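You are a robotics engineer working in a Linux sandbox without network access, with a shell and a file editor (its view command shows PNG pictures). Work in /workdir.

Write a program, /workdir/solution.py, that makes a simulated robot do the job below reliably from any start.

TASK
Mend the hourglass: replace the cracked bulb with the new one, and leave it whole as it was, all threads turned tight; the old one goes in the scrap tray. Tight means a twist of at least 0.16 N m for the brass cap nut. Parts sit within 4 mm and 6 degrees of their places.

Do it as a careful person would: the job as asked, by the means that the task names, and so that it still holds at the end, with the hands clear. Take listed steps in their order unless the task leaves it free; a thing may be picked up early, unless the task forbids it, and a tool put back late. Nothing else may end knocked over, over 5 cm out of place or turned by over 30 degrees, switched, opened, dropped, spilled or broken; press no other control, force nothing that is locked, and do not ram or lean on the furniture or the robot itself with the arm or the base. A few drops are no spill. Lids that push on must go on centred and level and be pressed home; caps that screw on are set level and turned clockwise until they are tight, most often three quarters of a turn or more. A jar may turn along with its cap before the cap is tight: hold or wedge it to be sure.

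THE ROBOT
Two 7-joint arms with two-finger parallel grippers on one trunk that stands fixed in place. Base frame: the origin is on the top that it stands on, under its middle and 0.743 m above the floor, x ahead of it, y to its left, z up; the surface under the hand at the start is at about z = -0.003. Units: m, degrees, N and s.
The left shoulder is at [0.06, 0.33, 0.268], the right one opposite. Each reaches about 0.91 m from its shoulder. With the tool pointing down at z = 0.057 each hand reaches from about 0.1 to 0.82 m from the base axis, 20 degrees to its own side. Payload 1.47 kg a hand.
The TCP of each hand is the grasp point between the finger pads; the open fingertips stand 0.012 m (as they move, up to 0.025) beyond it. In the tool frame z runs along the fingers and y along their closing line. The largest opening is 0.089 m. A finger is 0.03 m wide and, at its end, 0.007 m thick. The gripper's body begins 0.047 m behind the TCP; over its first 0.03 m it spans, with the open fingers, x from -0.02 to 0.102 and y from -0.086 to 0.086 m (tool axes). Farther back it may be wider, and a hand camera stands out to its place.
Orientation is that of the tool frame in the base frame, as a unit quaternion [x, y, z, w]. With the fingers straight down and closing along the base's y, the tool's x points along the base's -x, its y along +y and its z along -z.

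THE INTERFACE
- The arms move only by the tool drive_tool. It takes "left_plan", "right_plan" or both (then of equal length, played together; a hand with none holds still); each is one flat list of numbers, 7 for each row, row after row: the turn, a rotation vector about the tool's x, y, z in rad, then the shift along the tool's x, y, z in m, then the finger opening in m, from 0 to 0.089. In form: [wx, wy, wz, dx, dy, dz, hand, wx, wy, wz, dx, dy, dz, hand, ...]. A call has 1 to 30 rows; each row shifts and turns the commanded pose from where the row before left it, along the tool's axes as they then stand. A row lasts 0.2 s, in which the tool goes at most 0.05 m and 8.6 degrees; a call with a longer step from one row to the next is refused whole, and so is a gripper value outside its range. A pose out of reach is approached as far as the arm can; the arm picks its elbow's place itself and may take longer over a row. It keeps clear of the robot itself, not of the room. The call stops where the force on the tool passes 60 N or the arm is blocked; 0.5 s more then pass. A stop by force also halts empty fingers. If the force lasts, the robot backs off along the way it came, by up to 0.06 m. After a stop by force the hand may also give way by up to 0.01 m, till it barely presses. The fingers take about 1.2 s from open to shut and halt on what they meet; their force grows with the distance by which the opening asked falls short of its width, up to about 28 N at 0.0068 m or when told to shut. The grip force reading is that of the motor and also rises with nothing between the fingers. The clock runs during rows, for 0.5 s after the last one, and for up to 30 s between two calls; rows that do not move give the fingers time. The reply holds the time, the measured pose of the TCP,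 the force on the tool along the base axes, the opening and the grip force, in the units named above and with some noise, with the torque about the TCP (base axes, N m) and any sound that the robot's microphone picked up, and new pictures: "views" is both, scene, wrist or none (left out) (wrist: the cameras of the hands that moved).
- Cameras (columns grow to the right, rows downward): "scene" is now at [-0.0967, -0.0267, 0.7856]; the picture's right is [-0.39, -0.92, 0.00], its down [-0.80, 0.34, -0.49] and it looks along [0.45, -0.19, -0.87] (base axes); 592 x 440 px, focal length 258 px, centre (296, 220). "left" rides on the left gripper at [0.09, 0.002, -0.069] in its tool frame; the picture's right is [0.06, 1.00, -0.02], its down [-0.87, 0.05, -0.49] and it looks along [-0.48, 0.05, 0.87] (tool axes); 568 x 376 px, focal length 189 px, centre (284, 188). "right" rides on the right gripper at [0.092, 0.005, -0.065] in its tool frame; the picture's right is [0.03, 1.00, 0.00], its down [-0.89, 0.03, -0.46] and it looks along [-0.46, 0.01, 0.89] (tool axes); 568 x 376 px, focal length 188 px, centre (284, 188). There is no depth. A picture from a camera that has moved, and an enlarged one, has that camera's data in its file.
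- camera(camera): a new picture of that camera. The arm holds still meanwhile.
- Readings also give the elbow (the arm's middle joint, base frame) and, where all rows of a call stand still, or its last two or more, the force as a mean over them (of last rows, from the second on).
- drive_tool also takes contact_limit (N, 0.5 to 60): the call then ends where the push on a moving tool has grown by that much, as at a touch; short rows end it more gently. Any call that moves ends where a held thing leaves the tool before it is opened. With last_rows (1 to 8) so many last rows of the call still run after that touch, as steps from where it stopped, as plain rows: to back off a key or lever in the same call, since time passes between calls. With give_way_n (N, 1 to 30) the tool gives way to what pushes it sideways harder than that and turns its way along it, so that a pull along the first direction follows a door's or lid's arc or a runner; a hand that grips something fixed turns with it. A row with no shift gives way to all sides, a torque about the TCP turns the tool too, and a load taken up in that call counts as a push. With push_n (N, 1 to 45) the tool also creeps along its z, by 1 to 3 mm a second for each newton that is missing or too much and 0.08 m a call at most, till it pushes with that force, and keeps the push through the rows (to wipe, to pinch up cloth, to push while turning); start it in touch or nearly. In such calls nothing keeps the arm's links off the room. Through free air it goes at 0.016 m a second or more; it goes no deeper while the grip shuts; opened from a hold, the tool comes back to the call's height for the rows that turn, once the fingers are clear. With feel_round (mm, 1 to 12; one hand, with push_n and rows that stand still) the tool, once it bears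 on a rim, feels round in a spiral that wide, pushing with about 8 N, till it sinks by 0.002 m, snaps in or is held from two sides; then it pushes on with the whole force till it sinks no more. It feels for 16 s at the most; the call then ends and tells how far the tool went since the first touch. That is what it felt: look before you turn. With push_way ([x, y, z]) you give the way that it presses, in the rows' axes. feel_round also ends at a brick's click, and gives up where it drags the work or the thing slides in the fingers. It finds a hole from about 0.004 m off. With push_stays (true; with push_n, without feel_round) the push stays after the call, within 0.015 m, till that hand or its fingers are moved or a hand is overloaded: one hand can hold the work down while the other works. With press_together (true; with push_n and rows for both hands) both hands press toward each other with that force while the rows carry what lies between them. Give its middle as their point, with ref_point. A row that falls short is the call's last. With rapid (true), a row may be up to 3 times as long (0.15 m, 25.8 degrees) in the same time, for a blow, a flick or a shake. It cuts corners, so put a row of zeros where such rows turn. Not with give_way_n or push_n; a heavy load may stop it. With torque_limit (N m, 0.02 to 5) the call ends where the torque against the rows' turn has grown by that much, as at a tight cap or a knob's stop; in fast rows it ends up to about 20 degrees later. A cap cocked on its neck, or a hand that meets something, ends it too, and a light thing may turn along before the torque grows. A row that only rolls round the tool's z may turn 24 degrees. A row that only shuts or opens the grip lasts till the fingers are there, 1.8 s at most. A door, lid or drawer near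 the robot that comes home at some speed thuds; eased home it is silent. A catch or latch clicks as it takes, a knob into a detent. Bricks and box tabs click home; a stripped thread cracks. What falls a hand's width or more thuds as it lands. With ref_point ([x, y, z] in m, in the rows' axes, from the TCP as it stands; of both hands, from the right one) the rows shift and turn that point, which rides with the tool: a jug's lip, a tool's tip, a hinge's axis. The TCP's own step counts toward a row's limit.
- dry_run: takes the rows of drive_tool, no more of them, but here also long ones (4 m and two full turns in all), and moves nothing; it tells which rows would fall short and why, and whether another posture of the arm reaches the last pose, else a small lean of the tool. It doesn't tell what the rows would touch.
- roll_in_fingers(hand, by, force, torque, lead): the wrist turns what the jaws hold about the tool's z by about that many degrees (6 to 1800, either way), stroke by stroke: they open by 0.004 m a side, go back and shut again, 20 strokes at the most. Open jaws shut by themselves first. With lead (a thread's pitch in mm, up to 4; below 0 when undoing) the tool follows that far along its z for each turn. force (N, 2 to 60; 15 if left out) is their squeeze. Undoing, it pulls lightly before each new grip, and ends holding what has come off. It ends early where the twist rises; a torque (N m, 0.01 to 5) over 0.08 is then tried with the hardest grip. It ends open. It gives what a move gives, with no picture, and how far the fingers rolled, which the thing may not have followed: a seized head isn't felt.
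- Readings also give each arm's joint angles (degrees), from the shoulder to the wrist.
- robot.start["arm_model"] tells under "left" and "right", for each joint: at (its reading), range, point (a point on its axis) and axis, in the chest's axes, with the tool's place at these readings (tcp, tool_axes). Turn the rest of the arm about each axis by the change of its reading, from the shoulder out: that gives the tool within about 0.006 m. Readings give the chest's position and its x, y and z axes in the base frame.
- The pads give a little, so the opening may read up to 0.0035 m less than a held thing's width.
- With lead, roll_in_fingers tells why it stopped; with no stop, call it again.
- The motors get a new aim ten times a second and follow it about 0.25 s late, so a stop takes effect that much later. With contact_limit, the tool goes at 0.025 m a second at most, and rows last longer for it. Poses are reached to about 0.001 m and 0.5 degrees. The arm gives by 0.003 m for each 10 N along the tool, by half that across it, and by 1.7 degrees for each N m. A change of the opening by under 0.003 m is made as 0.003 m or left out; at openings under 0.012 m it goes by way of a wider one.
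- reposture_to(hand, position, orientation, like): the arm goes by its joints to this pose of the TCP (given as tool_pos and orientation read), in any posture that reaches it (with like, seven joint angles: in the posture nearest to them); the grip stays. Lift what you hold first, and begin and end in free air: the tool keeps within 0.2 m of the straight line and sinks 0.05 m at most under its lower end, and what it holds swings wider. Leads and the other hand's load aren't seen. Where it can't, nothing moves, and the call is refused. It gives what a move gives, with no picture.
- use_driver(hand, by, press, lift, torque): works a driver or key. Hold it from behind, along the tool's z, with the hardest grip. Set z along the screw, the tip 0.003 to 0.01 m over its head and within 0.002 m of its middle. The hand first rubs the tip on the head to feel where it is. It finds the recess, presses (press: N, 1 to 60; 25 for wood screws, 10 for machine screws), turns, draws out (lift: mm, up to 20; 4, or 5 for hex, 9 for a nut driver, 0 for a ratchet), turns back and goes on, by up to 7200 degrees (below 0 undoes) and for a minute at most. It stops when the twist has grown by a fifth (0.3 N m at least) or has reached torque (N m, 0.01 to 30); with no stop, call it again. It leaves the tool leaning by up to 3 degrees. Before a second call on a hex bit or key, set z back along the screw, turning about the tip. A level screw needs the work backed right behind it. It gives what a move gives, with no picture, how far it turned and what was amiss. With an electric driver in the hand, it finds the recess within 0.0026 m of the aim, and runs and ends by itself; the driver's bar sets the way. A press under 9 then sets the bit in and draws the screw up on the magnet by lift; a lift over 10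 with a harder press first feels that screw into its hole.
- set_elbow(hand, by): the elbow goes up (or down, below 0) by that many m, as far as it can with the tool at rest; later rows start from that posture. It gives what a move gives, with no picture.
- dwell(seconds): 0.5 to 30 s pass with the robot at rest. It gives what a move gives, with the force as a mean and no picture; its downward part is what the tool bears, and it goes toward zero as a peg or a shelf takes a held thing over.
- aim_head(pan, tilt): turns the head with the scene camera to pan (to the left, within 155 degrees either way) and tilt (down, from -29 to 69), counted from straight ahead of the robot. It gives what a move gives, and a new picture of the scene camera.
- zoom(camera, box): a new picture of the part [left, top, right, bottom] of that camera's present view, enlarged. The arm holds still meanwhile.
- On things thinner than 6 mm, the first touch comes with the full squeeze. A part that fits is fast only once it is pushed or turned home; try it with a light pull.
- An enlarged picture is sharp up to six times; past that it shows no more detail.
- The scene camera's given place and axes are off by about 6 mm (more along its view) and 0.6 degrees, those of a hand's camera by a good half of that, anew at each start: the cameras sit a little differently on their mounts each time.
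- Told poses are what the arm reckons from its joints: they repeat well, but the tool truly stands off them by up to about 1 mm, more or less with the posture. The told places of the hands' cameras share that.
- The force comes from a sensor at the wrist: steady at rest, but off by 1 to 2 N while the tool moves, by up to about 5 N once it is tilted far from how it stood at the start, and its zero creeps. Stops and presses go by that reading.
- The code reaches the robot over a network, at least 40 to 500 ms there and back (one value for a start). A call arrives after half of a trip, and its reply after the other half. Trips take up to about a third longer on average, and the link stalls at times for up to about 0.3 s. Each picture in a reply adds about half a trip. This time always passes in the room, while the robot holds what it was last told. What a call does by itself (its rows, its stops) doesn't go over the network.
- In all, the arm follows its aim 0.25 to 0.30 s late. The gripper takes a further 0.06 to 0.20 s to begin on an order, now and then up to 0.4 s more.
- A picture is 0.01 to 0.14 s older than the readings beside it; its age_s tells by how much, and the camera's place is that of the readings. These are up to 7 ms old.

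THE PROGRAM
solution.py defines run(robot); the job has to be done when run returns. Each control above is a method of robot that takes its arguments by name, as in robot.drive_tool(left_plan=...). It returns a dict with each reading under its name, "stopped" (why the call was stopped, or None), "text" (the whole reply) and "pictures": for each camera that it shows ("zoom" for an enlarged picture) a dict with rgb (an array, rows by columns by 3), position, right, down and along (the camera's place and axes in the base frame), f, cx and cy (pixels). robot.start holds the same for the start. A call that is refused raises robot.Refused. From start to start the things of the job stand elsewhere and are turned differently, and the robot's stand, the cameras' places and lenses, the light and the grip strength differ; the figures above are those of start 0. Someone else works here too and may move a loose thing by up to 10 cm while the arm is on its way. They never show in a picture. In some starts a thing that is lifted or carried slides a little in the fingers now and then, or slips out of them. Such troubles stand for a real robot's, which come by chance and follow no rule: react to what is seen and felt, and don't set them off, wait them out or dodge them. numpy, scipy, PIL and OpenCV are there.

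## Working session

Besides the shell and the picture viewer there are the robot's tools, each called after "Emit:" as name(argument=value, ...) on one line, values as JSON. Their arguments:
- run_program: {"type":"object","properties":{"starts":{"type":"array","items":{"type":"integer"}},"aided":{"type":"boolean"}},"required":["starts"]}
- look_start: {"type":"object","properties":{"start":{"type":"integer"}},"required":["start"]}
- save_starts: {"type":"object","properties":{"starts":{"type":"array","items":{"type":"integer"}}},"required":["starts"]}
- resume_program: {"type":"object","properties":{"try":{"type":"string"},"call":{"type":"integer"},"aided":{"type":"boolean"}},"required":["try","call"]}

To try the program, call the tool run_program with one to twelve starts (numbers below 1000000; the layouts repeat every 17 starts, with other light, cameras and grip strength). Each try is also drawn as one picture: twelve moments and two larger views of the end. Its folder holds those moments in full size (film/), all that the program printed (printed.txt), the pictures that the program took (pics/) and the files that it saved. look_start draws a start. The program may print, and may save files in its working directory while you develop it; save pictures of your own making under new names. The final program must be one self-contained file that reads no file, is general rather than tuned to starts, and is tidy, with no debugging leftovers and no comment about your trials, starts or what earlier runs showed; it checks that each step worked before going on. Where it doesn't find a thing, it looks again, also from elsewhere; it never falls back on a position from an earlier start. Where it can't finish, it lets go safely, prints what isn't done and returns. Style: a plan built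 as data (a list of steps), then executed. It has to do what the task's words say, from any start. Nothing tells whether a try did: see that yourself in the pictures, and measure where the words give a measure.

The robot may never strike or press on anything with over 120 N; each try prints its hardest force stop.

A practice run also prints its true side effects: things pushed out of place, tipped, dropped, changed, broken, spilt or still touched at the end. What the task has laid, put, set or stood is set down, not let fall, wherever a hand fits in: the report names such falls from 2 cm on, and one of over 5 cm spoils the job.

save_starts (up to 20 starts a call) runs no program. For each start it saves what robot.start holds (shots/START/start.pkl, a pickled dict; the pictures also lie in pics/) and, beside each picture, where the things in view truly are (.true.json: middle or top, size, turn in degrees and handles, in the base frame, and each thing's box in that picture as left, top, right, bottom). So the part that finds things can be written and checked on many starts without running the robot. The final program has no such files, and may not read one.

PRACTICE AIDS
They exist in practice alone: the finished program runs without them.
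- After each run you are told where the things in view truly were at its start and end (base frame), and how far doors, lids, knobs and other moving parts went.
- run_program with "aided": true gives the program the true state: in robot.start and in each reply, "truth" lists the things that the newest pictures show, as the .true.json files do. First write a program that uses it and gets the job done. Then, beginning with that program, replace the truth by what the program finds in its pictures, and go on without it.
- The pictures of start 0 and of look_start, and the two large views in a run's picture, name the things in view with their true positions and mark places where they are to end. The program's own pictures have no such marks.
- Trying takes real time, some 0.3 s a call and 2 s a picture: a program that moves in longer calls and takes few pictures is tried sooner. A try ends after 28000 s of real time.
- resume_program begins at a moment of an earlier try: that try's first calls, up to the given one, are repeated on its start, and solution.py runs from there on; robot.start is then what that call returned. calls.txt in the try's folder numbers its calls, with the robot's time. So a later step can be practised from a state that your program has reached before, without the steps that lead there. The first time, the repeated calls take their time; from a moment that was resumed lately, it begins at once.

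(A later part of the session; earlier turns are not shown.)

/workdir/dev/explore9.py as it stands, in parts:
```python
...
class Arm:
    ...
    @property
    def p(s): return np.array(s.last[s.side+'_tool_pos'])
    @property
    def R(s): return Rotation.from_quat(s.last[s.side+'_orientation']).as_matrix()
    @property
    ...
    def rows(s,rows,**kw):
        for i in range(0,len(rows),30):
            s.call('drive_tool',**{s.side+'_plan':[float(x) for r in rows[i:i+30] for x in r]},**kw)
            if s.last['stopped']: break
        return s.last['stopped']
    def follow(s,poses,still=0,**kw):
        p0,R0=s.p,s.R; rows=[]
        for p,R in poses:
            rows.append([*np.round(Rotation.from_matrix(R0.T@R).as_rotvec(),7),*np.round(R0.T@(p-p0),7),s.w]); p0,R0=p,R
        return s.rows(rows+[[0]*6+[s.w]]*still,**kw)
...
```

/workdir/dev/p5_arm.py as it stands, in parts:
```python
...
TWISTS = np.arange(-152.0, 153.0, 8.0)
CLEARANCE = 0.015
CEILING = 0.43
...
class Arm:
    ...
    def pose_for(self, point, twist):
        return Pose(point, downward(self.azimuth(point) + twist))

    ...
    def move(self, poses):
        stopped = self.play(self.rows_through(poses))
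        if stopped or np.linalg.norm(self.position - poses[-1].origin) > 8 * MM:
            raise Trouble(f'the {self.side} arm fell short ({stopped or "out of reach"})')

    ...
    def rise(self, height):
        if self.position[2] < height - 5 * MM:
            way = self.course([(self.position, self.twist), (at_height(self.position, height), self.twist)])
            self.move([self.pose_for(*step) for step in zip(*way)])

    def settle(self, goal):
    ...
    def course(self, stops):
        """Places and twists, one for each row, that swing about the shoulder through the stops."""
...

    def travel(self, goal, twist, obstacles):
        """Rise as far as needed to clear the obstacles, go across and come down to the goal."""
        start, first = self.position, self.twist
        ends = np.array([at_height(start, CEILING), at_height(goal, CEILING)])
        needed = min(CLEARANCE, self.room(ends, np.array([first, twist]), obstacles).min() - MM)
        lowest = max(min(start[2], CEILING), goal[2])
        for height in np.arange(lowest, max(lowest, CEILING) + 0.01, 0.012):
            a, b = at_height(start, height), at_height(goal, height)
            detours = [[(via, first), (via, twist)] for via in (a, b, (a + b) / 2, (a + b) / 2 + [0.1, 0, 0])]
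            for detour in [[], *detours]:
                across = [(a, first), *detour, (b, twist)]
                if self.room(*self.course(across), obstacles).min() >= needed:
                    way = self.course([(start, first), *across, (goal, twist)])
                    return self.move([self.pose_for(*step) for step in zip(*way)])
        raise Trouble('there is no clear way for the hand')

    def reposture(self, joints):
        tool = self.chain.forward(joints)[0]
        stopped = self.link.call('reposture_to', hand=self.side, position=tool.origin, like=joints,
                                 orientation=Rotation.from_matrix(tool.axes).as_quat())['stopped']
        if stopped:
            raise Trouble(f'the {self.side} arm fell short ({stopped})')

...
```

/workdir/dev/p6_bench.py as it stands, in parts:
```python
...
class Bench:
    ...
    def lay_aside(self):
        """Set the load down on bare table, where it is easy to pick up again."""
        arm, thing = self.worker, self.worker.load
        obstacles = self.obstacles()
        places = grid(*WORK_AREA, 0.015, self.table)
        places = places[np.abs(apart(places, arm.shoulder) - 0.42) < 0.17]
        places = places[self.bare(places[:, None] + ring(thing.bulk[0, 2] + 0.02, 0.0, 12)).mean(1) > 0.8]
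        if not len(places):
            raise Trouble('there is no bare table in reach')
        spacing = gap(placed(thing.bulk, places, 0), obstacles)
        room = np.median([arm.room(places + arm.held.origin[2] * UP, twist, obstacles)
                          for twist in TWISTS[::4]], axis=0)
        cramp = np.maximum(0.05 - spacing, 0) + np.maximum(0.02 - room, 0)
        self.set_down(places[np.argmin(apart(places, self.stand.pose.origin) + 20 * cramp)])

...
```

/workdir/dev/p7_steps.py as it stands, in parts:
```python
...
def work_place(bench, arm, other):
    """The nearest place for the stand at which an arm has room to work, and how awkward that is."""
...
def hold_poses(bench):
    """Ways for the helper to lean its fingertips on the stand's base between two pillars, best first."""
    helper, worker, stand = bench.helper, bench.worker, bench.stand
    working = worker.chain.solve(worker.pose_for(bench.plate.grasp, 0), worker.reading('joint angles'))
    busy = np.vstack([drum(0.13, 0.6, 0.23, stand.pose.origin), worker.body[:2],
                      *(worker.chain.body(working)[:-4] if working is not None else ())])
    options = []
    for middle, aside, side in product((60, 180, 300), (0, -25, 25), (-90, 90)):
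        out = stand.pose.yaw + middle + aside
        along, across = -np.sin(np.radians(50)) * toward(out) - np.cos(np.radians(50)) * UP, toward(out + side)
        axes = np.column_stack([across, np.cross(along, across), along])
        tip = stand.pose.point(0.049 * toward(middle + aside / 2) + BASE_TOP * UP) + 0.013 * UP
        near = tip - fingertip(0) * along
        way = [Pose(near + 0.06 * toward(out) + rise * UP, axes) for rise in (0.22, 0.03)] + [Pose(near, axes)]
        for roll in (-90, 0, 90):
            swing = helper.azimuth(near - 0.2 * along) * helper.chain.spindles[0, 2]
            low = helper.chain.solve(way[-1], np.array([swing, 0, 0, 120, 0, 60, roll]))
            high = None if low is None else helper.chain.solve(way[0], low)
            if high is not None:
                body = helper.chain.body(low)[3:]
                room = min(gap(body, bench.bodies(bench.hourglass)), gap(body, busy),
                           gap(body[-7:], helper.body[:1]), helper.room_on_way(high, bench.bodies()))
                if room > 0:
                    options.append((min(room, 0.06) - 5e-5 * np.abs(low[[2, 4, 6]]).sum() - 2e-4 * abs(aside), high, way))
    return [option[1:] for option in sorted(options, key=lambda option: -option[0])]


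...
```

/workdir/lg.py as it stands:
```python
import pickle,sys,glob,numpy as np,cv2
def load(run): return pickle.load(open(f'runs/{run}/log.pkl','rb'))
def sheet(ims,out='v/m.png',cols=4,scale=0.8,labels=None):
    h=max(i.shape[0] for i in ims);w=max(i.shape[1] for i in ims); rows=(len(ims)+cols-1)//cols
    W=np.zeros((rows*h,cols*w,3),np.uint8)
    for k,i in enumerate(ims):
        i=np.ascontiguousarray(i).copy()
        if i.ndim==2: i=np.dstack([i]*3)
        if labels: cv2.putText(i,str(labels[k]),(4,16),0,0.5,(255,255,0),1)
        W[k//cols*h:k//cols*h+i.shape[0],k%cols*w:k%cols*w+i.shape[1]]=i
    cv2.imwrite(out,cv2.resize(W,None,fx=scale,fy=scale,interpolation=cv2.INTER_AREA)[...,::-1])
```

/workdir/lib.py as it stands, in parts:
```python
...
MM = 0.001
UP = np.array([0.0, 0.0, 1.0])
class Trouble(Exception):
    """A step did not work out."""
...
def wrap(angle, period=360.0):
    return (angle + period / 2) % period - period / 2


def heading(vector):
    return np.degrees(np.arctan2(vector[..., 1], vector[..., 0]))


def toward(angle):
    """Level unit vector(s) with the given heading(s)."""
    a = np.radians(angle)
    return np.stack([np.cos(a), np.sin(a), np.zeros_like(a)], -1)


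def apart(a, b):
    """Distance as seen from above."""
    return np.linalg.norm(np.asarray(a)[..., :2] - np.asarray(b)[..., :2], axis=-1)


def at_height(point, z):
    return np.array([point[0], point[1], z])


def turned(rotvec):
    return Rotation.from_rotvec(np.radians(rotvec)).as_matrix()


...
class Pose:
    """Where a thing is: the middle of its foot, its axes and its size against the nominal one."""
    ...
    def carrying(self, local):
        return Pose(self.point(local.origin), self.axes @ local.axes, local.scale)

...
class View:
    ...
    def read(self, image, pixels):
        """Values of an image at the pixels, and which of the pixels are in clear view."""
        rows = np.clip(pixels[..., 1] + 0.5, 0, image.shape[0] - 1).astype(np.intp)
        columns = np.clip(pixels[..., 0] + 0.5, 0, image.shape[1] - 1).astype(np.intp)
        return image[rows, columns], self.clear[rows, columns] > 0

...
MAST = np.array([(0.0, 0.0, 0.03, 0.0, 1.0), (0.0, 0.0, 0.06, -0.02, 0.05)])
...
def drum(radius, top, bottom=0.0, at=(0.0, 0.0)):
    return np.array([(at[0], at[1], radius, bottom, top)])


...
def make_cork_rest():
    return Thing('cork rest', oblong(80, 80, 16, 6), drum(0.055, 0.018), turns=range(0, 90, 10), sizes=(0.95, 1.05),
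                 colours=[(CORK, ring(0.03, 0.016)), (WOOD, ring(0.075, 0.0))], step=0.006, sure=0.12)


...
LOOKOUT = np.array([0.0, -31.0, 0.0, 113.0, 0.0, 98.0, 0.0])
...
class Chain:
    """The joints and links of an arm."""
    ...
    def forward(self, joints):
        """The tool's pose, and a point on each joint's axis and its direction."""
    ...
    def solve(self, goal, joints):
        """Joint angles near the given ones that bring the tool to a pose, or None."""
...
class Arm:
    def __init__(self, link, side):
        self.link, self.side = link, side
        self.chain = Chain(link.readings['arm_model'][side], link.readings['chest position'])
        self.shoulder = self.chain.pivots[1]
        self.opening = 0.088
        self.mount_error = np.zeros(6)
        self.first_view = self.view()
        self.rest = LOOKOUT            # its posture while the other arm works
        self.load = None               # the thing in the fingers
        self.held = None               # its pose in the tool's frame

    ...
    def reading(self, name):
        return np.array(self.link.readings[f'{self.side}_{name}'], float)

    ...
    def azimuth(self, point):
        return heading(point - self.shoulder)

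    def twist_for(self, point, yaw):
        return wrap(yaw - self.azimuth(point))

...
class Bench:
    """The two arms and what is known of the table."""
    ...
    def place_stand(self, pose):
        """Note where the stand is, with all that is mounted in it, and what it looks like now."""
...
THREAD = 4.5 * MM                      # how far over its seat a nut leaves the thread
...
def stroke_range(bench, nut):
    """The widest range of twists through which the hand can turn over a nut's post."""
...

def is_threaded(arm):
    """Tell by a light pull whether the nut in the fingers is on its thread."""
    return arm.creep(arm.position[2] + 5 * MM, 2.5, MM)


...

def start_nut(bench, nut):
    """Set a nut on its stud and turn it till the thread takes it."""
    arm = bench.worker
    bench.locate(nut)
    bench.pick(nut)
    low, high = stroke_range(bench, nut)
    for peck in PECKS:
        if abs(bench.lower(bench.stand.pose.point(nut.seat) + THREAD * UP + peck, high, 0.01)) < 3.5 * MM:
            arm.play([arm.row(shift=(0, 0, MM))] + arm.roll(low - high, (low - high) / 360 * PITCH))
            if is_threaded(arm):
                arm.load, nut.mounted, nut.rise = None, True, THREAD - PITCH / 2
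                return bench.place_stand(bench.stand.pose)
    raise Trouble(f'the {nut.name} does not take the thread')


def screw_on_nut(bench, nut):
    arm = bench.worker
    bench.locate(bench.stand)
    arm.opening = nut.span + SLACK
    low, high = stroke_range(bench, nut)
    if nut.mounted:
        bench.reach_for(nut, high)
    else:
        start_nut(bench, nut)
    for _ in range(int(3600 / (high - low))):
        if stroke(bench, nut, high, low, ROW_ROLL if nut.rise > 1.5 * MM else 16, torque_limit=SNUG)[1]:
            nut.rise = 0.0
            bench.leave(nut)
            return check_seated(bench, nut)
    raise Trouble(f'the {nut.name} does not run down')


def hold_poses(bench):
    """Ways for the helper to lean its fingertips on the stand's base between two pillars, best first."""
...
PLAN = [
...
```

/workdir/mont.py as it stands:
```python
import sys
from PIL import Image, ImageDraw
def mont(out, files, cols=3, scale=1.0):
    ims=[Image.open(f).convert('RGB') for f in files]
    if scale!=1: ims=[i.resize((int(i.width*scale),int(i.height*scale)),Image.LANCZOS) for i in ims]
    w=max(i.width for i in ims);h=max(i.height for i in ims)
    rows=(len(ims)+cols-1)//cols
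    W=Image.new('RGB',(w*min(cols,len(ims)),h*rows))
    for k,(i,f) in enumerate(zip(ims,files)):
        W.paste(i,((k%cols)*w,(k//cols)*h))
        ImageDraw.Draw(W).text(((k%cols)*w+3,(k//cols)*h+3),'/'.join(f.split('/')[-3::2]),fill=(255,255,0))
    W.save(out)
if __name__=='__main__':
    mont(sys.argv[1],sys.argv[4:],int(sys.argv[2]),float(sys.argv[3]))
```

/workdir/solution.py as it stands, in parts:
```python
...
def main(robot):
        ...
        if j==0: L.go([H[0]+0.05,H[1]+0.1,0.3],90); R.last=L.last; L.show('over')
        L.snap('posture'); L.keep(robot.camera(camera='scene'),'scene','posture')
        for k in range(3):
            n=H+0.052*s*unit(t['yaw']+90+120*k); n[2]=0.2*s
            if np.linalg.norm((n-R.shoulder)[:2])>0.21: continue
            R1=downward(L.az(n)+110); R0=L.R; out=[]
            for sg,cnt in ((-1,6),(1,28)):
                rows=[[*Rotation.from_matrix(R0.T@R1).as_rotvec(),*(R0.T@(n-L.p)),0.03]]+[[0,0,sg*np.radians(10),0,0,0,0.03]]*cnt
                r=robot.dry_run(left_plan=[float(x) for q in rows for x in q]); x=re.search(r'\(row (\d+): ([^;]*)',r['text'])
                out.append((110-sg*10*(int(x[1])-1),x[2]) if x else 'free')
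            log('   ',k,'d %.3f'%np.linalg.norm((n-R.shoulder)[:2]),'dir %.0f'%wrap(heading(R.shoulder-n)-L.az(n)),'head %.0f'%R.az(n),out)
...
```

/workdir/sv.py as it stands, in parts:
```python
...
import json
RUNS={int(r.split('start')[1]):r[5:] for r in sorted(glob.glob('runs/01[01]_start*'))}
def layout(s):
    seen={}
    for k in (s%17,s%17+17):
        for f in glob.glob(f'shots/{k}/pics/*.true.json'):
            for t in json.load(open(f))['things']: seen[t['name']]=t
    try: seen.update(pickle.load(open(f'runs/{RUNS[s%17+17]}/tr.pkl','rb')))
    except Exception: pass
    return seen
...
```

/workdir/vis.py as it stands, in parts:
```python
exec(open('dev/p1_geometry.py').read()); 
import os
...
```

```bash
        twist = arm.twist_for(seat, arm.tool.yaw + stand.pose.yaw - part.pose.yaw)
    else:
        bench.pick(part)
        twist = bench.frame_twist()
    for peck in PECKS:
        if abs(bench.lower(seat + peck, twist, stand.top[2] + 6 * MM - seat[2])) < 3 * MM:
            arm.let_go()
            part.mounted = True
            bench.leave(part)
            return check_seated(bench, part)
    raise Trouble(f'the {part.name} does not go into its place')


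# ---------------------------------------------------------------- the plan

@dataclass(frozen=True)
class Step:
    words: str
    action: callable
    thing: str = None

    def __str__(self):
        return self.words.format(self.thing)


ATTEMPTS = 4

PLAN = [
    Step('look over the table', survey),
    Step('choose the working arm', choose_arms),
    Step('measure the hourglass', calibrate),
    Step('make room to work', make_room),
    *(Step('take off the {}', take_off_nut, name) for name in NUT_NAMES),
    Step('take off the {}', take_off, 'top plate'),
    Step('take off the {}', take_off, 'cork collar'),
    Step('put the {} in the scrap tray', scrap, 'cracked bulb'),
    Step('put in the {}', put_in, 'new bulb'),
    Step('put on the {}', put_in, 'cork collar'),
    Step('put on the {}', put_in, 'top plate'),
    *(Step('screw on the {}', screw_on_nut, name) for name in NUT_NAMES),
    Step('hold the stand', hold_stand),
    *(Step('tighten the {}', tighten_nut, name) for name in NUT_NAMES),
    Step('let go of the stand', release_stand),
    Step('put the hourglass back in its place', put_back),
    Step('take the hands away', step_back),
]


def perform(bench, step):
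    """Try a step several times, with the hand freed in between; gives the last trouble, or None."""
    things = [bench.things[step.thing]] if step.thing else []
    trouble = None
    for _ in range(ATTEMPTS):
        try:
            if trouble:
                bench.recover()
            step.action(bench, *things)
            return None
        except Trouble as latest:
            trouble = latest
    return trouble


def run(robot):
    bench = Bench(robot)
    for index, step in enumerate(PLAN):
        trouble = perform(bench, step)
        if trouble:
            for action in (Bench.recover, release_stand, step_back):
                perform(bench, Step('let go', action))
            print(f'Stopped, because {trouble}. Not done: ' + '; '.join(map(str, PLAN[index:])) + '.')
            return
    print('The hourglass is mended.')
E
cat > dev/tail.py <<'E'


# ================= DEBUG TAIL
import pickle, base64, zlib, time, traceback, sys, os
_L = open('log.txt', 'w'); _S = dict(n=0, clock=0.0, truth={}, bench=None, pic=0, t0=time.time())
np.set_printoptions(suppress=True, precision=4, linewidth=250)
def _log(*a): print('%4d %6.1f' % (_S['n'], _S['clock']), *a, file=_L, flush=True)
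class _Proxy:
    def __init__(s, robot): s._r = robot; s.start = robot.start; s.Refused = robot.Refused
    def __getattr__(s, name):
        def f(**kw):
            who = [fr.name for fr in traceback.extract_stack()[:-2] if fr.name not in ('run', 'perform', '_perform', '_run', '_w', 'play', '<listcomp>', '<genexpr>')][-3:]
            _S['n'] += 1
            try: r = getattr(s._r, name)(**kw)
            except s.Refused as e: _log('REFUSED', name, who, e); raise
            _S['clock'] = r.get('clock', _S['clock'])
            if r.get('pictures'):
                _S['pic'] += 1
                _S['truth'] = r.get('truth') or []
            side = 'right' if 'right_plan' in kw or kw.get('hand') == 'right' or kw.get('camera') == 'right' else 'left'
            g = lambda k: r.get(side + '_' + k)
            if name == 'dry_run': _log('  dry', r['text'][:300])
            elif name not in ('zoom', 'camera', 'aim_head'):
                yaw = heading(Rotation.from_quat(g('orientation')).as_matrix()[:, 0]); p = np.array(g('tool_pos'))
                extra = {k: v for k, v in r.items() if not k.startswith(('left', 'right', 'chest', 'head', 'truth', 'clock', 'text', 'pict', 'stopped', 'arm_m'))}
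                other = r.get(('left' if side == 'right' else 'right') + '_force')
                _log('  .', side[0], '/'.join(who), len(kw.get(side + '_plan', ())) // 7, p, 'tw%.0f' % wrap(yaw - heading(p - [.06, .33 if side == 'left' else -.33, 0])), 'F', g('force'), 'T', g('torque')[2], 'w', g('width'), 'q', np.round(g('joint angles')).astype(int).tolist(), *(['oF', other] if np.abs(other).max() > 3 else []), *([extra] if extra else []), *(['STOP', r['stopped'][8:130]] if r['stopped'] else []))
                if any(w in r['text'] for w in ('sound', 'heard', 'thud', 'crack')): _log('SOUND', [l for l in r['text'].split('\n') if any(w in l for w in ('sound', 'heard', 'thud'))])
            return r
        return f
def _truth(name, pose):
    name = {'stand': 'hourglass stand', 'top plate': 'walnut top plate'}.get(name, 'brass cap nut' if 'nut' in name else name)
    ts = [t for t in _S['truth'] if t['name'] == name and 'centre' in t]
    if not ts or pose is None: return ''
    t = min(ts, key=lambda t: apart(t['centre'], pose.origin))
    return 'err %s yaw %.1f tilt %s' % (((pose.origin - [*t['centre'][:2], t['foot_top_z'][0]]) * 1e3).round(1), wrap(pose.yaw - t['yaw'] - 90, 120), t['tilt'])
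def _keep(tag, views, outline, pose):
    d = [dict(jpg=cv2.imencode('.jpg', v.rgb[..., ::-1], [1, 95])[1].tobytes(), f=v.focal, cx=v.centre[0] + .5, cy=v.centre[1] + .5, position=v.told_origin, right=v.told_axes[:, 0], down=v.told_axes[:, 1], along=v.told_axes[:, 2], p=v.tool and v.tool.origin, R=v.tool and v.tool.axes, w=getattr(v, '_w', 0), err=v.error) for v in views]
    with open('fits.pkl', 'ab') as f: pickle.dump(dict(tag=tag, n=_S['n'], views=d, outline=outline.astype(np.float32), pose=(pose.origin, pose.axes, pose.scale), truth=_S['truth']), f)
_vi = View.__init__
def _vinit(self, picture, tool=None, opening=0.0, *a): _vi(self, picture, tool, opening, *a); self._w = opening
View.__init__ = _vinit
View.__getstate__ = lambda v: {**{k: x for k, x in v.__dict__.items() if k not in ('tone', 'tensors', 'tint', 'rgb')}, 'rgb': cv2.imencode('.jpg', v.rgb, [1, 92])[1]}
def _vset(v, d): v.__dict__.update(d); v.rgb = cv2.imdecode(v.rgb, 1); v.tone = np.log(v.rgb.astype(np.float32) + 25); v.tensors = {}
View.__setstate__ = _vset
_search, _fit = search, fit
def search(views, outline, *a, **k):
    r = _search(views, outline, *a, **k); fr = sys._getframe(1)
    if fr.f_code.co_name == 'spot':
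        n = fr.f_locals['thing'].name; _log('spot', n, '%.2f' % r[1], r[0].origin, 's%.2f' % r[0].scale, _truth(n, r[0])); _keep('spot ' + n, views, outline, r[0])
    return r
def fit(views, outline, pose, **k):
    r = _fit(views, outline, pose, **k); fr = sys._getframe(1); t = fr.f_locals.get('thing'); n = t.name if t else 'stand'
    moved = (r[0].origin - t.pose.origin) * 1e3 if t else np.zeros(3)
    _log('fit', fr.f_code.co_name, n, '%.2f' % r[1], r[0].origin, 'y%.1f t%.1f s%.3f' % (r[0].yaw, r[0].tilt, r[0].scale), 'moved', moved.round(1), _truth(n, r[0])); _keep(fr.f_code.co_name + ' ' + n, views, outline, r[0])
    return r
def _tinit(self, *a): Exception.__init__(self, *a); _log('TROUBLE', *a); print('T%d' % _S['n'], str(a[0])[:110])
Trouble.__init__ = _tinit
class _P(pickle.Pickler):
    def persistent_id(s, o):
        if isinstance(o, _Proxy): return 'robot'
        if isinstance(o, type) and globals().get(o.__name__) is o and o.__name__ != 'Rotation': return o.__name__
class _U(pickle.Unpickler):
    def persistent_load(s, k): return _S['robot'] if k == 'robot' else globals()[k]
_perform = perform
def perform(bench, step):
    if step in _ALL:
        i = _ALL.index(step); _log('STEP', i, step, 'real %.0f' % (time.time() - _S['t0']))
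        with open('state%02d.pkl' % i, 'wb') as f: _P(f).dump((_S['n'], bench))
    return _perform(bench, step)
_ALL = list(PLAN); _run = run; _Bench = Bench
STATE = None; STEPS = None
#OPTIONS
def run(robot):
    global PLAN
    _S['robot'] = p = _Proxy(robot)
    if STEPS: PLAN = [_ALL[i] for i in STEPS]
    if STATE:
        import io
        _S['n'], b = _U(io.BytesIO(zlib.decompress(base64.b64decode(STATE)))).load()
        _Bench.__init__ = lambda s, r: s.__dict__.update(b.__dict__)
    try: _run(p)
    except Exception: _log(traceback.format_exc()); print(traceback.format_exc()[-400:])
    _log('END real %.0f' % (time.time() - _S['t0']))
E
cat > build.py <<'E'
"""build.py [final | debug [steps=0-5,8] [state=RUN:INDEX] [extra=FILE]] [out=FILE]"""
import sys,glob,zlib,base64
opt=dict(a.split('=') for a in sys.argv[1:] if '=' in a)
src='\n\n\n'.join(open(f).read().strip('\n') for f in sorted(glob.glob('dev/p[0-9]_*.py')))+'\n'
if 'final' not in sys.argv:
    o=''
    if 'steps' in opt: o+='STEPS = %r\n'%[i for r in opt['steps'].split(',') for i in range(int(r.split('-')[0]),int(r.split('-')[-1])+1)]
    if 'state' in opt:
        run,i=opt['state'].split(':'); o+='STATE = %r\n'%base64.b64encode(zlib.compress(open(f'runs/{run}/state{int(i):02d}.pkl','rb').read()))
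        print([l for l in open(f'runs/{run}/log.txt') if f'STEP {i} ' in l])
    if 'extra' in opt: o+=open(opt['extra']).read()
    src+=open('dev/tail.py').read().replace('#OPTIONS\n',o)
open(opt.get('out','solution.py'),'w').write(src); print(len(src.split('\n')),'lines')
E
python build.py final out=lib.py && python -c "import lib" && cat runs/009_start14/calls.txt | sed -n '1,5p;150,160p' | cut -c1-150; grep -h -i torque runs/00[4-7]*/printed.txt | cut -c1-600 | head -3
```

```text
1476 lines
1 0.1 s camera
2 0.3 s camera
3 4.0 s reposture_to
4 7.5 s reposture_to
5 7.6 s camera
150 298.9 s zoom
151 301.0 s drive_tool
152 301.2 s zoom
153 301.4 s zoom
154 302.6 s dwell
155 302.7 s camera
156 302.9 s camera
157 303.1 s camera
158 304.8 s drive_tool
159 307.1 s drive_tool
160 307.9 s drive_tool
left_torque: [0.07, 0.05, 0.01]
right_torque: [0.12, 0.14, 0.16]
roll t 194.8 p [ 0.2768 -0.1066  0.2044] yaw -160.9 z [-0.0036 -0.0026] F [0.1, 0.0, 0.0] T [0.01, 0.03, 0.01] w 0.032 0.0 q [29.6, -31.1, 14.9, 148.6, 8.6, 62.1, 19.3] stop the twist at the wrist rose to the torque asked for ['fingers rolled: 191.0', 'strokes: 5', 'stopped: the twist at the wrist rose to the torque asked for']
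```

```bash
cd /workdir && cat > mock.py <<'E'
import sys,pickle,time,numpy as np,lib
from lib import *
from lg import load
import glob,json
RUNS={int(r.split('start')[1]):r[5:] for r in sorted(glob.glob('runs/01[01]_start*'))}
class Robot:
    class Refused(Exception): pass
    def __init__(s,n):
        s.start=pickle.load(open(f'shots/{n}/start.pkl','rb')); s.r=dict(s.start); s.L=load(RUNS[n]); s.t=0; s.calls=0; s.pics=0
        s.ch={k:Chain(s.r['arm_model'][k],s.r['chest position']) for k in('left','right')}
    def rep(s,**k): s.calls+=1; return {**s.r,'stopped':None,'text':'',**k}
    def pic(s,side):
        tag='s0scene' if side=='scene' else 's1' if s.r[side+'_joint angles'][0]>10 else 's0'; s.pics+=1
        c=[c for c in s.L if c['tag']==tag and (side=='scene' or c['side']==side)][0]
        return c
    def camera(s,camera): return s.rep(pictures={camera:s.pic(camera) if s.calls>1 else s.start['pictures'][camera]})
    def aim_head(s,**k): return s.rep(pictures={'scene':s.pic('scene')})
    def zoom(s,camera,box):
        assert 0<=box[0]<box[2]<=568 and 0<=box[1]<box[3]<=376,box
        return s.rep(pictures={'zoom':s.pic(camera)})
    def dry_run(s,**k): return s.rep()
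    def put(s,side,p,q):
        s.r[side+'_tool_pos']=p.origin; s.r[side+'_orientation']=Rotation.from_matrix(p.axes).as_quat(); s.r[side+'_joint angles']=q
    def reposture_to(s,hand,position,like,orientation):
        s.put(hand,s.ch[hand].forward(np.array(like))[0],like); s.t+=3.5; return s.rep()
    def drive_tool(s,**k):
        side='left' if 'left_plan' in k else 'right'; rows=np.reshape(k[side+'_plan'],(-1,7)); assert 0<len(rows)<=30
        p=Pose(np.array(s.r[side+'_tool_pos']),Rotation.from_quat(s.r[side+'_orientation']).as_matrix()); q=np.array(s.r[side+'_joint angles'])
        for r in rows:
            w=np.degrees(r[:3]); assert np.linalg.norm(r[3:6])<=.05 and 0<=r[6]<=.089,r
            assert np.linalg.norm(w)<8.6 or (abs(w[2])<24 and np.abs(w[:2]).max()<1e-3 and np.abs(r[3:5]).max()<1e-5),(w,r)
            p=p.carrying(Pose(r[3:6],turned(w)))
        if p.tilt>179:
            a=B.worker if B.worker.side==side else B.helper; sg=s.ch[side].spindles[0,2]; q=np.array([sg*a.azimuth(p.origin),0,0,120,0,60,-sg*a.twist_for(p.origin,p.yaw)])
        q2=s.ch[side].solve(p,q)
        if q2 is None: print('   no IK',p.origin.round(3)); q2=q
        s.put(side,p,q2); s.t+=.8+.2*len(rows)
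        if rows[-1,6]>0: s.r[side+'_width']=s.o=rows[-1,6]
        else: s.r[side+'_width']=s.o-.014
        s.r[side+'_force']=[0,0,k.get('push_n',0)]
        if 'torque_limit' in k and CUR[0].rise<=0: return s.rep(stopped='torque')
        return s.rep()
creep0=Arm.creep
def creep(self,h,limit,step):
    f=sys._getframe(1).f_code.co_name; g=sys._getframe(2).f_code.co_name
    if f=='calibrate': creep0(self,h+.014,limit,step); return True
    if f=='lower' and limit==2.5: creep0(self,h+.008,limit,step); return True
    if f=='is_threaded' and (g=='start_nut' or CUR[0].rise<THREAD): return True
    return creep0(self,h,limit,step)
Arm.creep=creep; search0,fit0=lib.search,lib.fit
for n in map(int,sys.argv[1:]):
    R=Robot(n); B=Bench(R); lib.search,lib.fit=search0,fit0; out=[]
    for i,st in enumerate(PLAN):
        CUR=[B.things[st.thing]] if st.thing else []; t0=time.time()
        try: st.action(B,*CUR)
        except Trouble as e: print('   TROUBLE',st,e); break
        if i==0:
            import sv; T=sv.layout(n); h=T['hourglass stand']; out.append('views %d walls %s'%(len(B.overview),(B.fixtures[2:,1]+[5,-5]).round(2))+' err '+str([int(1e3*apart(B.things[k].pose.origin,sv.cen(T[m]))) if m in T and B.things[k].pose else None for k,m in (('stand','hourglass stand'),('new bulb','new bulb'),('scrap tray','scrap'),('cork rest','cork rest'))])+' %.0fs'%(time.time()-t0))
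            B.place_stand(Pose(np.array([*h['centre'][:2],-.003]),turned((h['yaw']+90)*UP),h['size'][0]/.136))
            lib.search=lambda v,o,p,*a,**k:(p,.9); lib.fit=lambda v,o,p,**k:(p,.9)
        if i==1: out.append('%s %s'%(B.worker.side,B.helper.rest[[0,2]]))
        if i==3: out.append('shift %s'%(B.stand.pose.origin-B.home.origin)[:2].round(2))
        if 4<=i<=8: out.append(str(CUR[0].pose.origin[:2].round(2)))
        if st.action is hold_stand: out.append('hold %d %s %.0fs'%(len(hold_poses(B)),B.helper.reading('joint angles').round(),time.time()-t0))
        if i==3 or st.action is hold_stand: B.worker.opening=.033; out.append(str([int(np.ptp(stroke_range(B,k))) for k in B.nuts]))
    print(n%17,*out,'t%.0f calls %d pics %d'%(R.t,R.calls,R.pics))
E
OMP_NUM_THREADS=1 python mock.py 17 26
```

```text
0 views 3 walls [-0.8   0.96] err [3, 2, 7, 3] 5s right [  0. -50.] shift [0. 0.] [304, 304, 304] [ 0.42 -0.51] [ 0.26 -0.55] [ 0.36 -0.55] [ 0.5  -0.39] [ 0.41 -0.27] hold 0 [ 48.  57.  16.  76.  58.  35. -17.] 1s [304, 304, 304] t788 calls 343 pics 67
   TROUBLE screw on the second cap nut there is no clear way for the hand
9 views 3 walls [-0.76  1.  ] err [11, 3, 8, 1] 5s left [ 60. -85.] shift [-0.01  0.13] [304, 304, 304] [0.19 0.04] [0.11 0.06] [0.38 0.07] [0.45 0.33] [0.41 0.15] t552 calls 256 pics 57
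```

```bash
cd /workdir && python - <<'E'
p=open('dev/p5_arm.py').read()
a=p.index("    def travel("); b=p.index("    def reposture(")
p=p[:a]+'''    def travel(self, goal, twist, obstacles):
        """Rise as far as needed to clear the obstacles, go across and come down to the goal."""
        start, first = self.position, self.twist
        ends = np.array([at_height(start, CEILING), at_height(goal, CEILING)])
        needed = min(CLEARANCE, self.room(ends, np.array([first, twist]), obstacles).min() - MM)
        lowest = max(min(start[2], CEILING), goal[2])
        middle = (start + goal) / 2
        turning_places = [None, start, goal, middle, middle + [0.1, 0, 0], self.shoulder + [0.38, 0, 0]]
        best, best_room = None, 0.0
        for height, via in product(np.arange(lowest, max(lowest, CEILING) + 0.01, 0.012), turning_places):
            detour = [] if via is None else [(via, first), (via, twist)]
            across = [(at_height(point, height), roll) for point, roll in [(start, first), *detour, (goal, twist)]]
            room = self.room(*self.course(across), obstacles).min()
            if room > best_room:
                best, best_room = across, room
            if best and best_room >= needed:
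                break
        if not best:
            raise Trouble('there is no clear way for the hand')
        self.follow([*best, (goal, twist)])

'''+p[b:]
p=p.replace('''            way = self.course([(self.position, self.twist), (at_height(self.position, height), self.twist)])
            self.move([self.pose_for(*step) for step in zip(*way)])
''','''            self.follow([(at_height(self.position, height), self.twist)])
''')
p=p.replace('''    def travel(''','''    def follow(self, stops):
        self.move([self.pose_for(*step) for step in zip(*self.course([(self.position, self.twist), *stops]))])

    def travel(''')
open('dev/p5_arm.py','w').write(p)
p=open('dev/p6_bench.py').read()
p=p.replace('''        room = np.median([arm.room(places + arm.held.origin[2] * UP, twist, obstacles)
                          for twist in TWISTS[::4]], axis=0)
        cramp = np.maximum(0.05 - spacing, 0) + np.maximum(0.02 - room, 0)
''','''        room = np.array([arm.room(places + arm.held.origin[2] * UP, twist, obstacles) for twist in TWISTS[::4]])
        cramp = np.maximum(0.05 - spacing, 0) + np.maximum(0.02 - room, 0).mean(0)
''')
open('dev/p6_bench.py','w').write(p)
E
python build.py final out=lib.py; export OMP_NUM_THREADS=1; python mock.py 18 19 20 21 22 23 24 25 > /tmp/a & python mock.py 26 27 28 29 30 31 32 33 > /tmp/b; wait; cat /tmp/a /tmp/b
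```

```text
1482 lines
1 views 3 walls [-0.8  1. ] err [2, 1, 4, 2] 5s left [ 60. -85.] shift [0.03 0.01] [304, 304, 304] [ 0.17 -0.01] [ 0.08 -0.13] [ 0.13 -0.08] [0.5  0.28] [0.15 0.06] hold 0 [ 81.  -3.   7. 170. -64.  55.  73.] 1s [304, 304, 216] t853 calls 370 pics 73
   no IK [ 0.431 -0.282  0.43 ]
2 views 3 walls [-0.8  1. ] err [5, 3, 8, 1] 5s left [ 60. -85.] shift [0. 0.] [304, 304, 304] [ 0.13 -0.14] [ 0.14 -0.06] [ 0.17 -0.19] [0.49 0.39] [ 0.2  -0.02] hold 1 [  0. -66. 116. 166.  53.  22. 160.] 1s [304, 304, 304] t806 calls 344 pics 67
   TROUBLE hold the stand the other hand does not get to the base
3 views 3 walls [-0.56  1.  ] err [12, 10, 16, 7] 5s left [ 60. -60.] shift [0. 0.] [304, 304, 304] [ 0.12 -0.12] [0.37 0.15] [ 0.14 -0.05] [0.45 0.51] [0.36 0.06] t743 calls 316 pics 65
   no IK [0.437 0.293 0.43 ]
4 views 3 walls [-0.5   0.92] err [13, 7, 6, None] 6s left [0. 0.] shift [0. 0.] [304, 304, 304] [ 0.32 -0.18] [ 0.4  -0.15] [ 0.24 -0.19] [ 0.14 -0.13] [0.26 0.16] hold 1 [ 24.  23.   2. 130.  49.  65. -63.] 1s [304, 304, 96] t793 calls 344 pics 67
5 views 3 walls [-0.72  1.  ] err [4, 4, 6, 4] 6s left [ 60. -85.] shift [0.04 0.01] [304, 304, 304] [ 0.08 -0.14] [0.16 0.07] [ 0.13 -0.08] [0.5  0.42] [ 0.38 -0.03] hold 9 [  44.  -96. -114.  163.  -67.   70. -164.] 1s [304, 304, 304] t868 calls 370 pics 73
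6 views 3 walls [-0.52  0.94] err [9, 5, 8, 1] 5s left [0. 0.] shift [ 0.03 -0.02] [304, 304, 304] [ 0.23 -0.09] [ 0.32 -0.06] [ 0.15 -0.11] [ 0.3  -0.19] [ 0.08 -0.13] hold 0 [ 40.  21.   3. 133.  63.  57. 121.] 1s [304, 304, 136] t830 calls 367 pics 73
7 views 3 walls [-0.5  0.9] err [8, 1, 23, 2] 6s left [0. 0.] shift [0. 0.] [304, 304, 304] [ 0.36 -0.12] [ 0.29 -0.15] [ 0.14 -0.09] [ 0.49 -0.07] [ 0.2  -0.15] hold 3 [ 30.  28.  -1. 121.  52.  66. -59.] 1s [304, 304, 104] t796 calls 345 pics 67
   no IK [0.098 0.126 0.113]
   no IK [0.098 0.126 0.113]
   no IK [0.098 0.126 0.134]
8 views 3 walls [-0.5   0.92] err [5, 5, 24, 15] 6s left [0. 0.] shift [ 0.04 -0.01] [304, 304, 304] [ 0.23 -0.23] [ 0.39 -0.06] [0.29 0.12] [ 0.33 -0.17] [0.37 0.02] hold 0 [ 31.  -4.  -9. 170.  80.  50. -72.] 1s [136, 304, 304] t834 calls 368 pics 73
9 views 3 walls [-0.76  1.  ] err [11, 3, 8, 1] 5s left [ 60. -85.] shift [-0.01  0.13] [304, 304, 304] [0.15 0.09] [0.23 0.05] [0.38 0.09] [0.45 0.33] [0.41 0.18] hold 3 [ 56. -97. 115. 165.  69.  73. 164.] 1s [304, 304, 304] t853 calls 370 pics 73
   TROUBLE hold the stand the other hand does not get to the base
10 views 3 walls [-0.5   0.82] err [7, 6, 5, 4] 6s left [0. 0.] shift [0. 0.] [304, 304, 304] [ 0.11 -0.12] [ 0.15 -0.05] [ 0.16 -0.18] [0.41 0.57] [0.14 0.04] t754 calls 317 pics 65
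11 views 3 walls [-0.6  1. ] err [10, 2, 5, 7] 5s left [  0. -25.] shift [0. 0.] [304, 304, 304] [0.2  0.08] [ 0.17 -0.12] [ 0.26 -0.22] [0.17 0.56] [0.17 0.  ] hold 3 [ 12.  17.  -1. 140.  68.  55. -62.] 1s [304, 304, 120] t811 calls 345 pics 67
   TROUBLE hold the stand the other hand does not get to the base
12 views 3 walls [-0.58  0.88] err [5, 3, 5, 6] 5s left [ 60. -60.] shift [0. 0.] [304, 304, 304] [ 0.25 -0.23] [ 0.41 -0.06] [ 0.39 -0.14] [0.14 0.59] [ 0.32 -0.19] t742 calls 316 pics 65
   TROUBLE hold the stand the other hand does not get to the base
13 views 3 walls [-0.9  1. ] err [8, 7, 8, 3] 6s left [  60. -110.] shift [0. 0.] [304, 304, 304] [ 0.08 -0.15] [0.2  0.03] [0.14 0.07] [0.47 0.35] [0.34 0.39] t734 calls 311 pics 65
14 views 3 walls [-0.5  1. ] err [2, 2, 10, None] 6s left [0. 0.] shift [0. 0.] [304, 304, 304] [0.43 0.02] [ 0.22 -0.  ] [ 0.33 -0.03] [ 0.26 -0.14] [0.14 0.09] hold 3 [ 36.  34.   5. 112.  65.  54. 133.] 1s [304, 304, 128] t787 calls 343 pics 67
15 views 3 walls [-0.7   0.96] err [7, 11, 2, 8] 6s left [ 60. -60.] shift [0. 0.] [304, 304, 304] [ 0.24 -0.21] [ 0.32 -0.19] [ 0.41 -0.07] [0.08 0.6 ] [0.29 0.15] hold 0 [ 25.  12.  -0. 147.  58.  59. -67.] 1s [304, 304, 112] t811 calls 347 pics 67
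16 views 3 walls [-1.  1.] err [7, 9, 6, 2] 5s left [  60. -110.] shift [0.03 0.09] [304, 304, 304] [ 0.15 -0.03] [ 0.08 -0.13] [0.16 0.04] [0.37 0.39] [ 0.13 -0.09] hold 0 [ -2.  -3. -17. 169.  60.  55. -73.] 1s [176, 304, 128] t848 calls 368 pics 73
```

```bash
cd /workdir && python - <<'E'
p=open('dev/p7_steps.py').read()
p=p.replace("(60, 180, 300), (0, -25, 25), (-90, 90)","(60, 180, 300), (0, -24, 24, -48, 48), (-90, 90)")
p=p.replace("0.049 * toward(middle + aside / 2)","0.05 * toward(middle)")
open('dev/p7_steps.py','w').write(p)
p=open('dev/p6_bench.py').read()
p=p.replace("cramp = np.maximum(0.05 - spacing, 0) + np.maximum(0.02 - room, 0).mean(0)","cramp = np.maximum(0.045 - spacing, 0) + np.maximum(CLEARANCE - room, 0).mean(0) / 2")
open('dev/p6_bench.py','w').write(p)
p=open('dev/p1_geometry.py').read()
E
python build.py final out=lib.py; cat > t9.py <<'E'
import pickle,lib,sv,sys
from lib import *
class R:
    start=pickle.load(open('shots/1/start.pkl','rb'))
    def camera(s,camera): return s.start
for n in range(17):
    B=Bench(R()); T=sv.layout(n); h=T['hourglass stand']
    B.place_stand(Pose(np.array([*h['centre'][:2],-.003]),turned((h['yaw']+90)*UP),h['size'][0]/.136))
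    for k,m in (('scrap tray','scrap'),('cork rest','cork rest'),('leaflet','leaflet'),('new bulb','new bulb')):
        if m in T: B.things[k].pose=Pose(at_height(sv.cen(T[m]),-.003),turned((T[m]['yaw']+90*(k=='leaflet'))*UP))
    if n==0: B.worker,B.helper=B.helper,B.worker
    B.place_stand(Pose(work_place(B,B.worker,B.helper)[0],B.stand.pose.axes,B.stand.pose.scale))
    B.new_bulb.pose=B.tray.pose
    B.fixtures=np.vstack([MAST,drum(5,2,at=(.2,-5+[-.8,-.8,-.8,-.56,-.5,-.72,-.52,-.5,-.5,-.76,-.5,-.6,-.58,-.9,-.5,-.7,-1][n]))])
    B.link.readings[B.worker.side+'_joint angles']=LOOKOUT; B.link.readings[B.helper.side+'_joint angles']=np.array([60,-20,-70,100,0,100,0.]) if n in(1,2,3,5,9,12,13,15,16) else np.array([0,-20,0,100,0,100,0.])
    out=[]; p0=B.stand.pose
    for dy in (-10,0,10):
        B.place_stand(Pose(p0.origin,turned(dy*UP)@p0.axes,p0.scale)); o=hold_poses(B); out.append(len(o))
        if dy==0: b=o[:1]
    print(n,out,*[(B.helper.chain.solve(w[-1],q).round(),int(wrap(heading(-w[0].axes[:,2])-B.helper.azimuth(p0.origin)))) for q,w in b])
E
python t9.py; python mont.py v/m.png 3 1 shots/3/pics/*scene.png shots/10/pics/*scene.png shots/12/pics/*scene.png shots/8/pics/*scene.png shots/7/pics/*scene.png shots/14/pics/*scene.png
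```

```text
1482 lines
0 [12, 8, 13] (array([37., 62., 33., 75., 34., 31., -5.]), 134)
1 [0, 5, 1] (array([ 23., -78., 110., 169.,  57.,  52., 167.]), 126)
2 [19, 16, 15] (array([  2., -60., 109., 168.,  39.,  21., 167.]), 131)
3 [7, 8, 0] (array([ 23.,  -6.,  52., 165., -66.,  50.,  64.]), 120)
4 [8, 13, 8] (array([ 23.,  20.,   2., 131.,  48.,  66., -61.]), -96)
5 [6, 7, 1] (array([  52.,  -84., -108.,  163.,  -56.,   59., -167.]), -119)
6 [15, 12, 7] (array([ 52.,  29., -15., 158., -54., -59., -91.]), -159)
7 [13, 14, 13] (array([ 27.,  26.,   2., 122.,  50.,  66., 123.]), -97)
8 [4, 4, 8] (array([ 25.,   0.,  -3., 160.,  57.,  59., -68.]), -110)
9 [3, 0, 2]
10 [4, 1, 0] (array([  6., -71., 108., 168.,  50.,  40., 167.]), 119)
11 [21, 14, 20] (array([ 11.,  25.,   2., 122.,  45.,  69., -59.]), -92)
12 [0, 5, 5] (array([ 75., -13., -55., 169.,  61.,  46., -62.]), -122)
13 [6, 6, 6] (array([  9., -63., 109., 168.,  43.,  26., 167.]), 132)
14 [14, 23, 14] (array([ 80.,  36., -30., 146., -37., -57., -71.]), -162)
15 [15, 9, 11] (array([ 24.,   8.,  -0., 148.,  56.,  60., -64.]), -110)
16 [0, 11, 1] (array([  42.,  -86., -109.,  166.,  -59.,   63., -167.]), -120)
```

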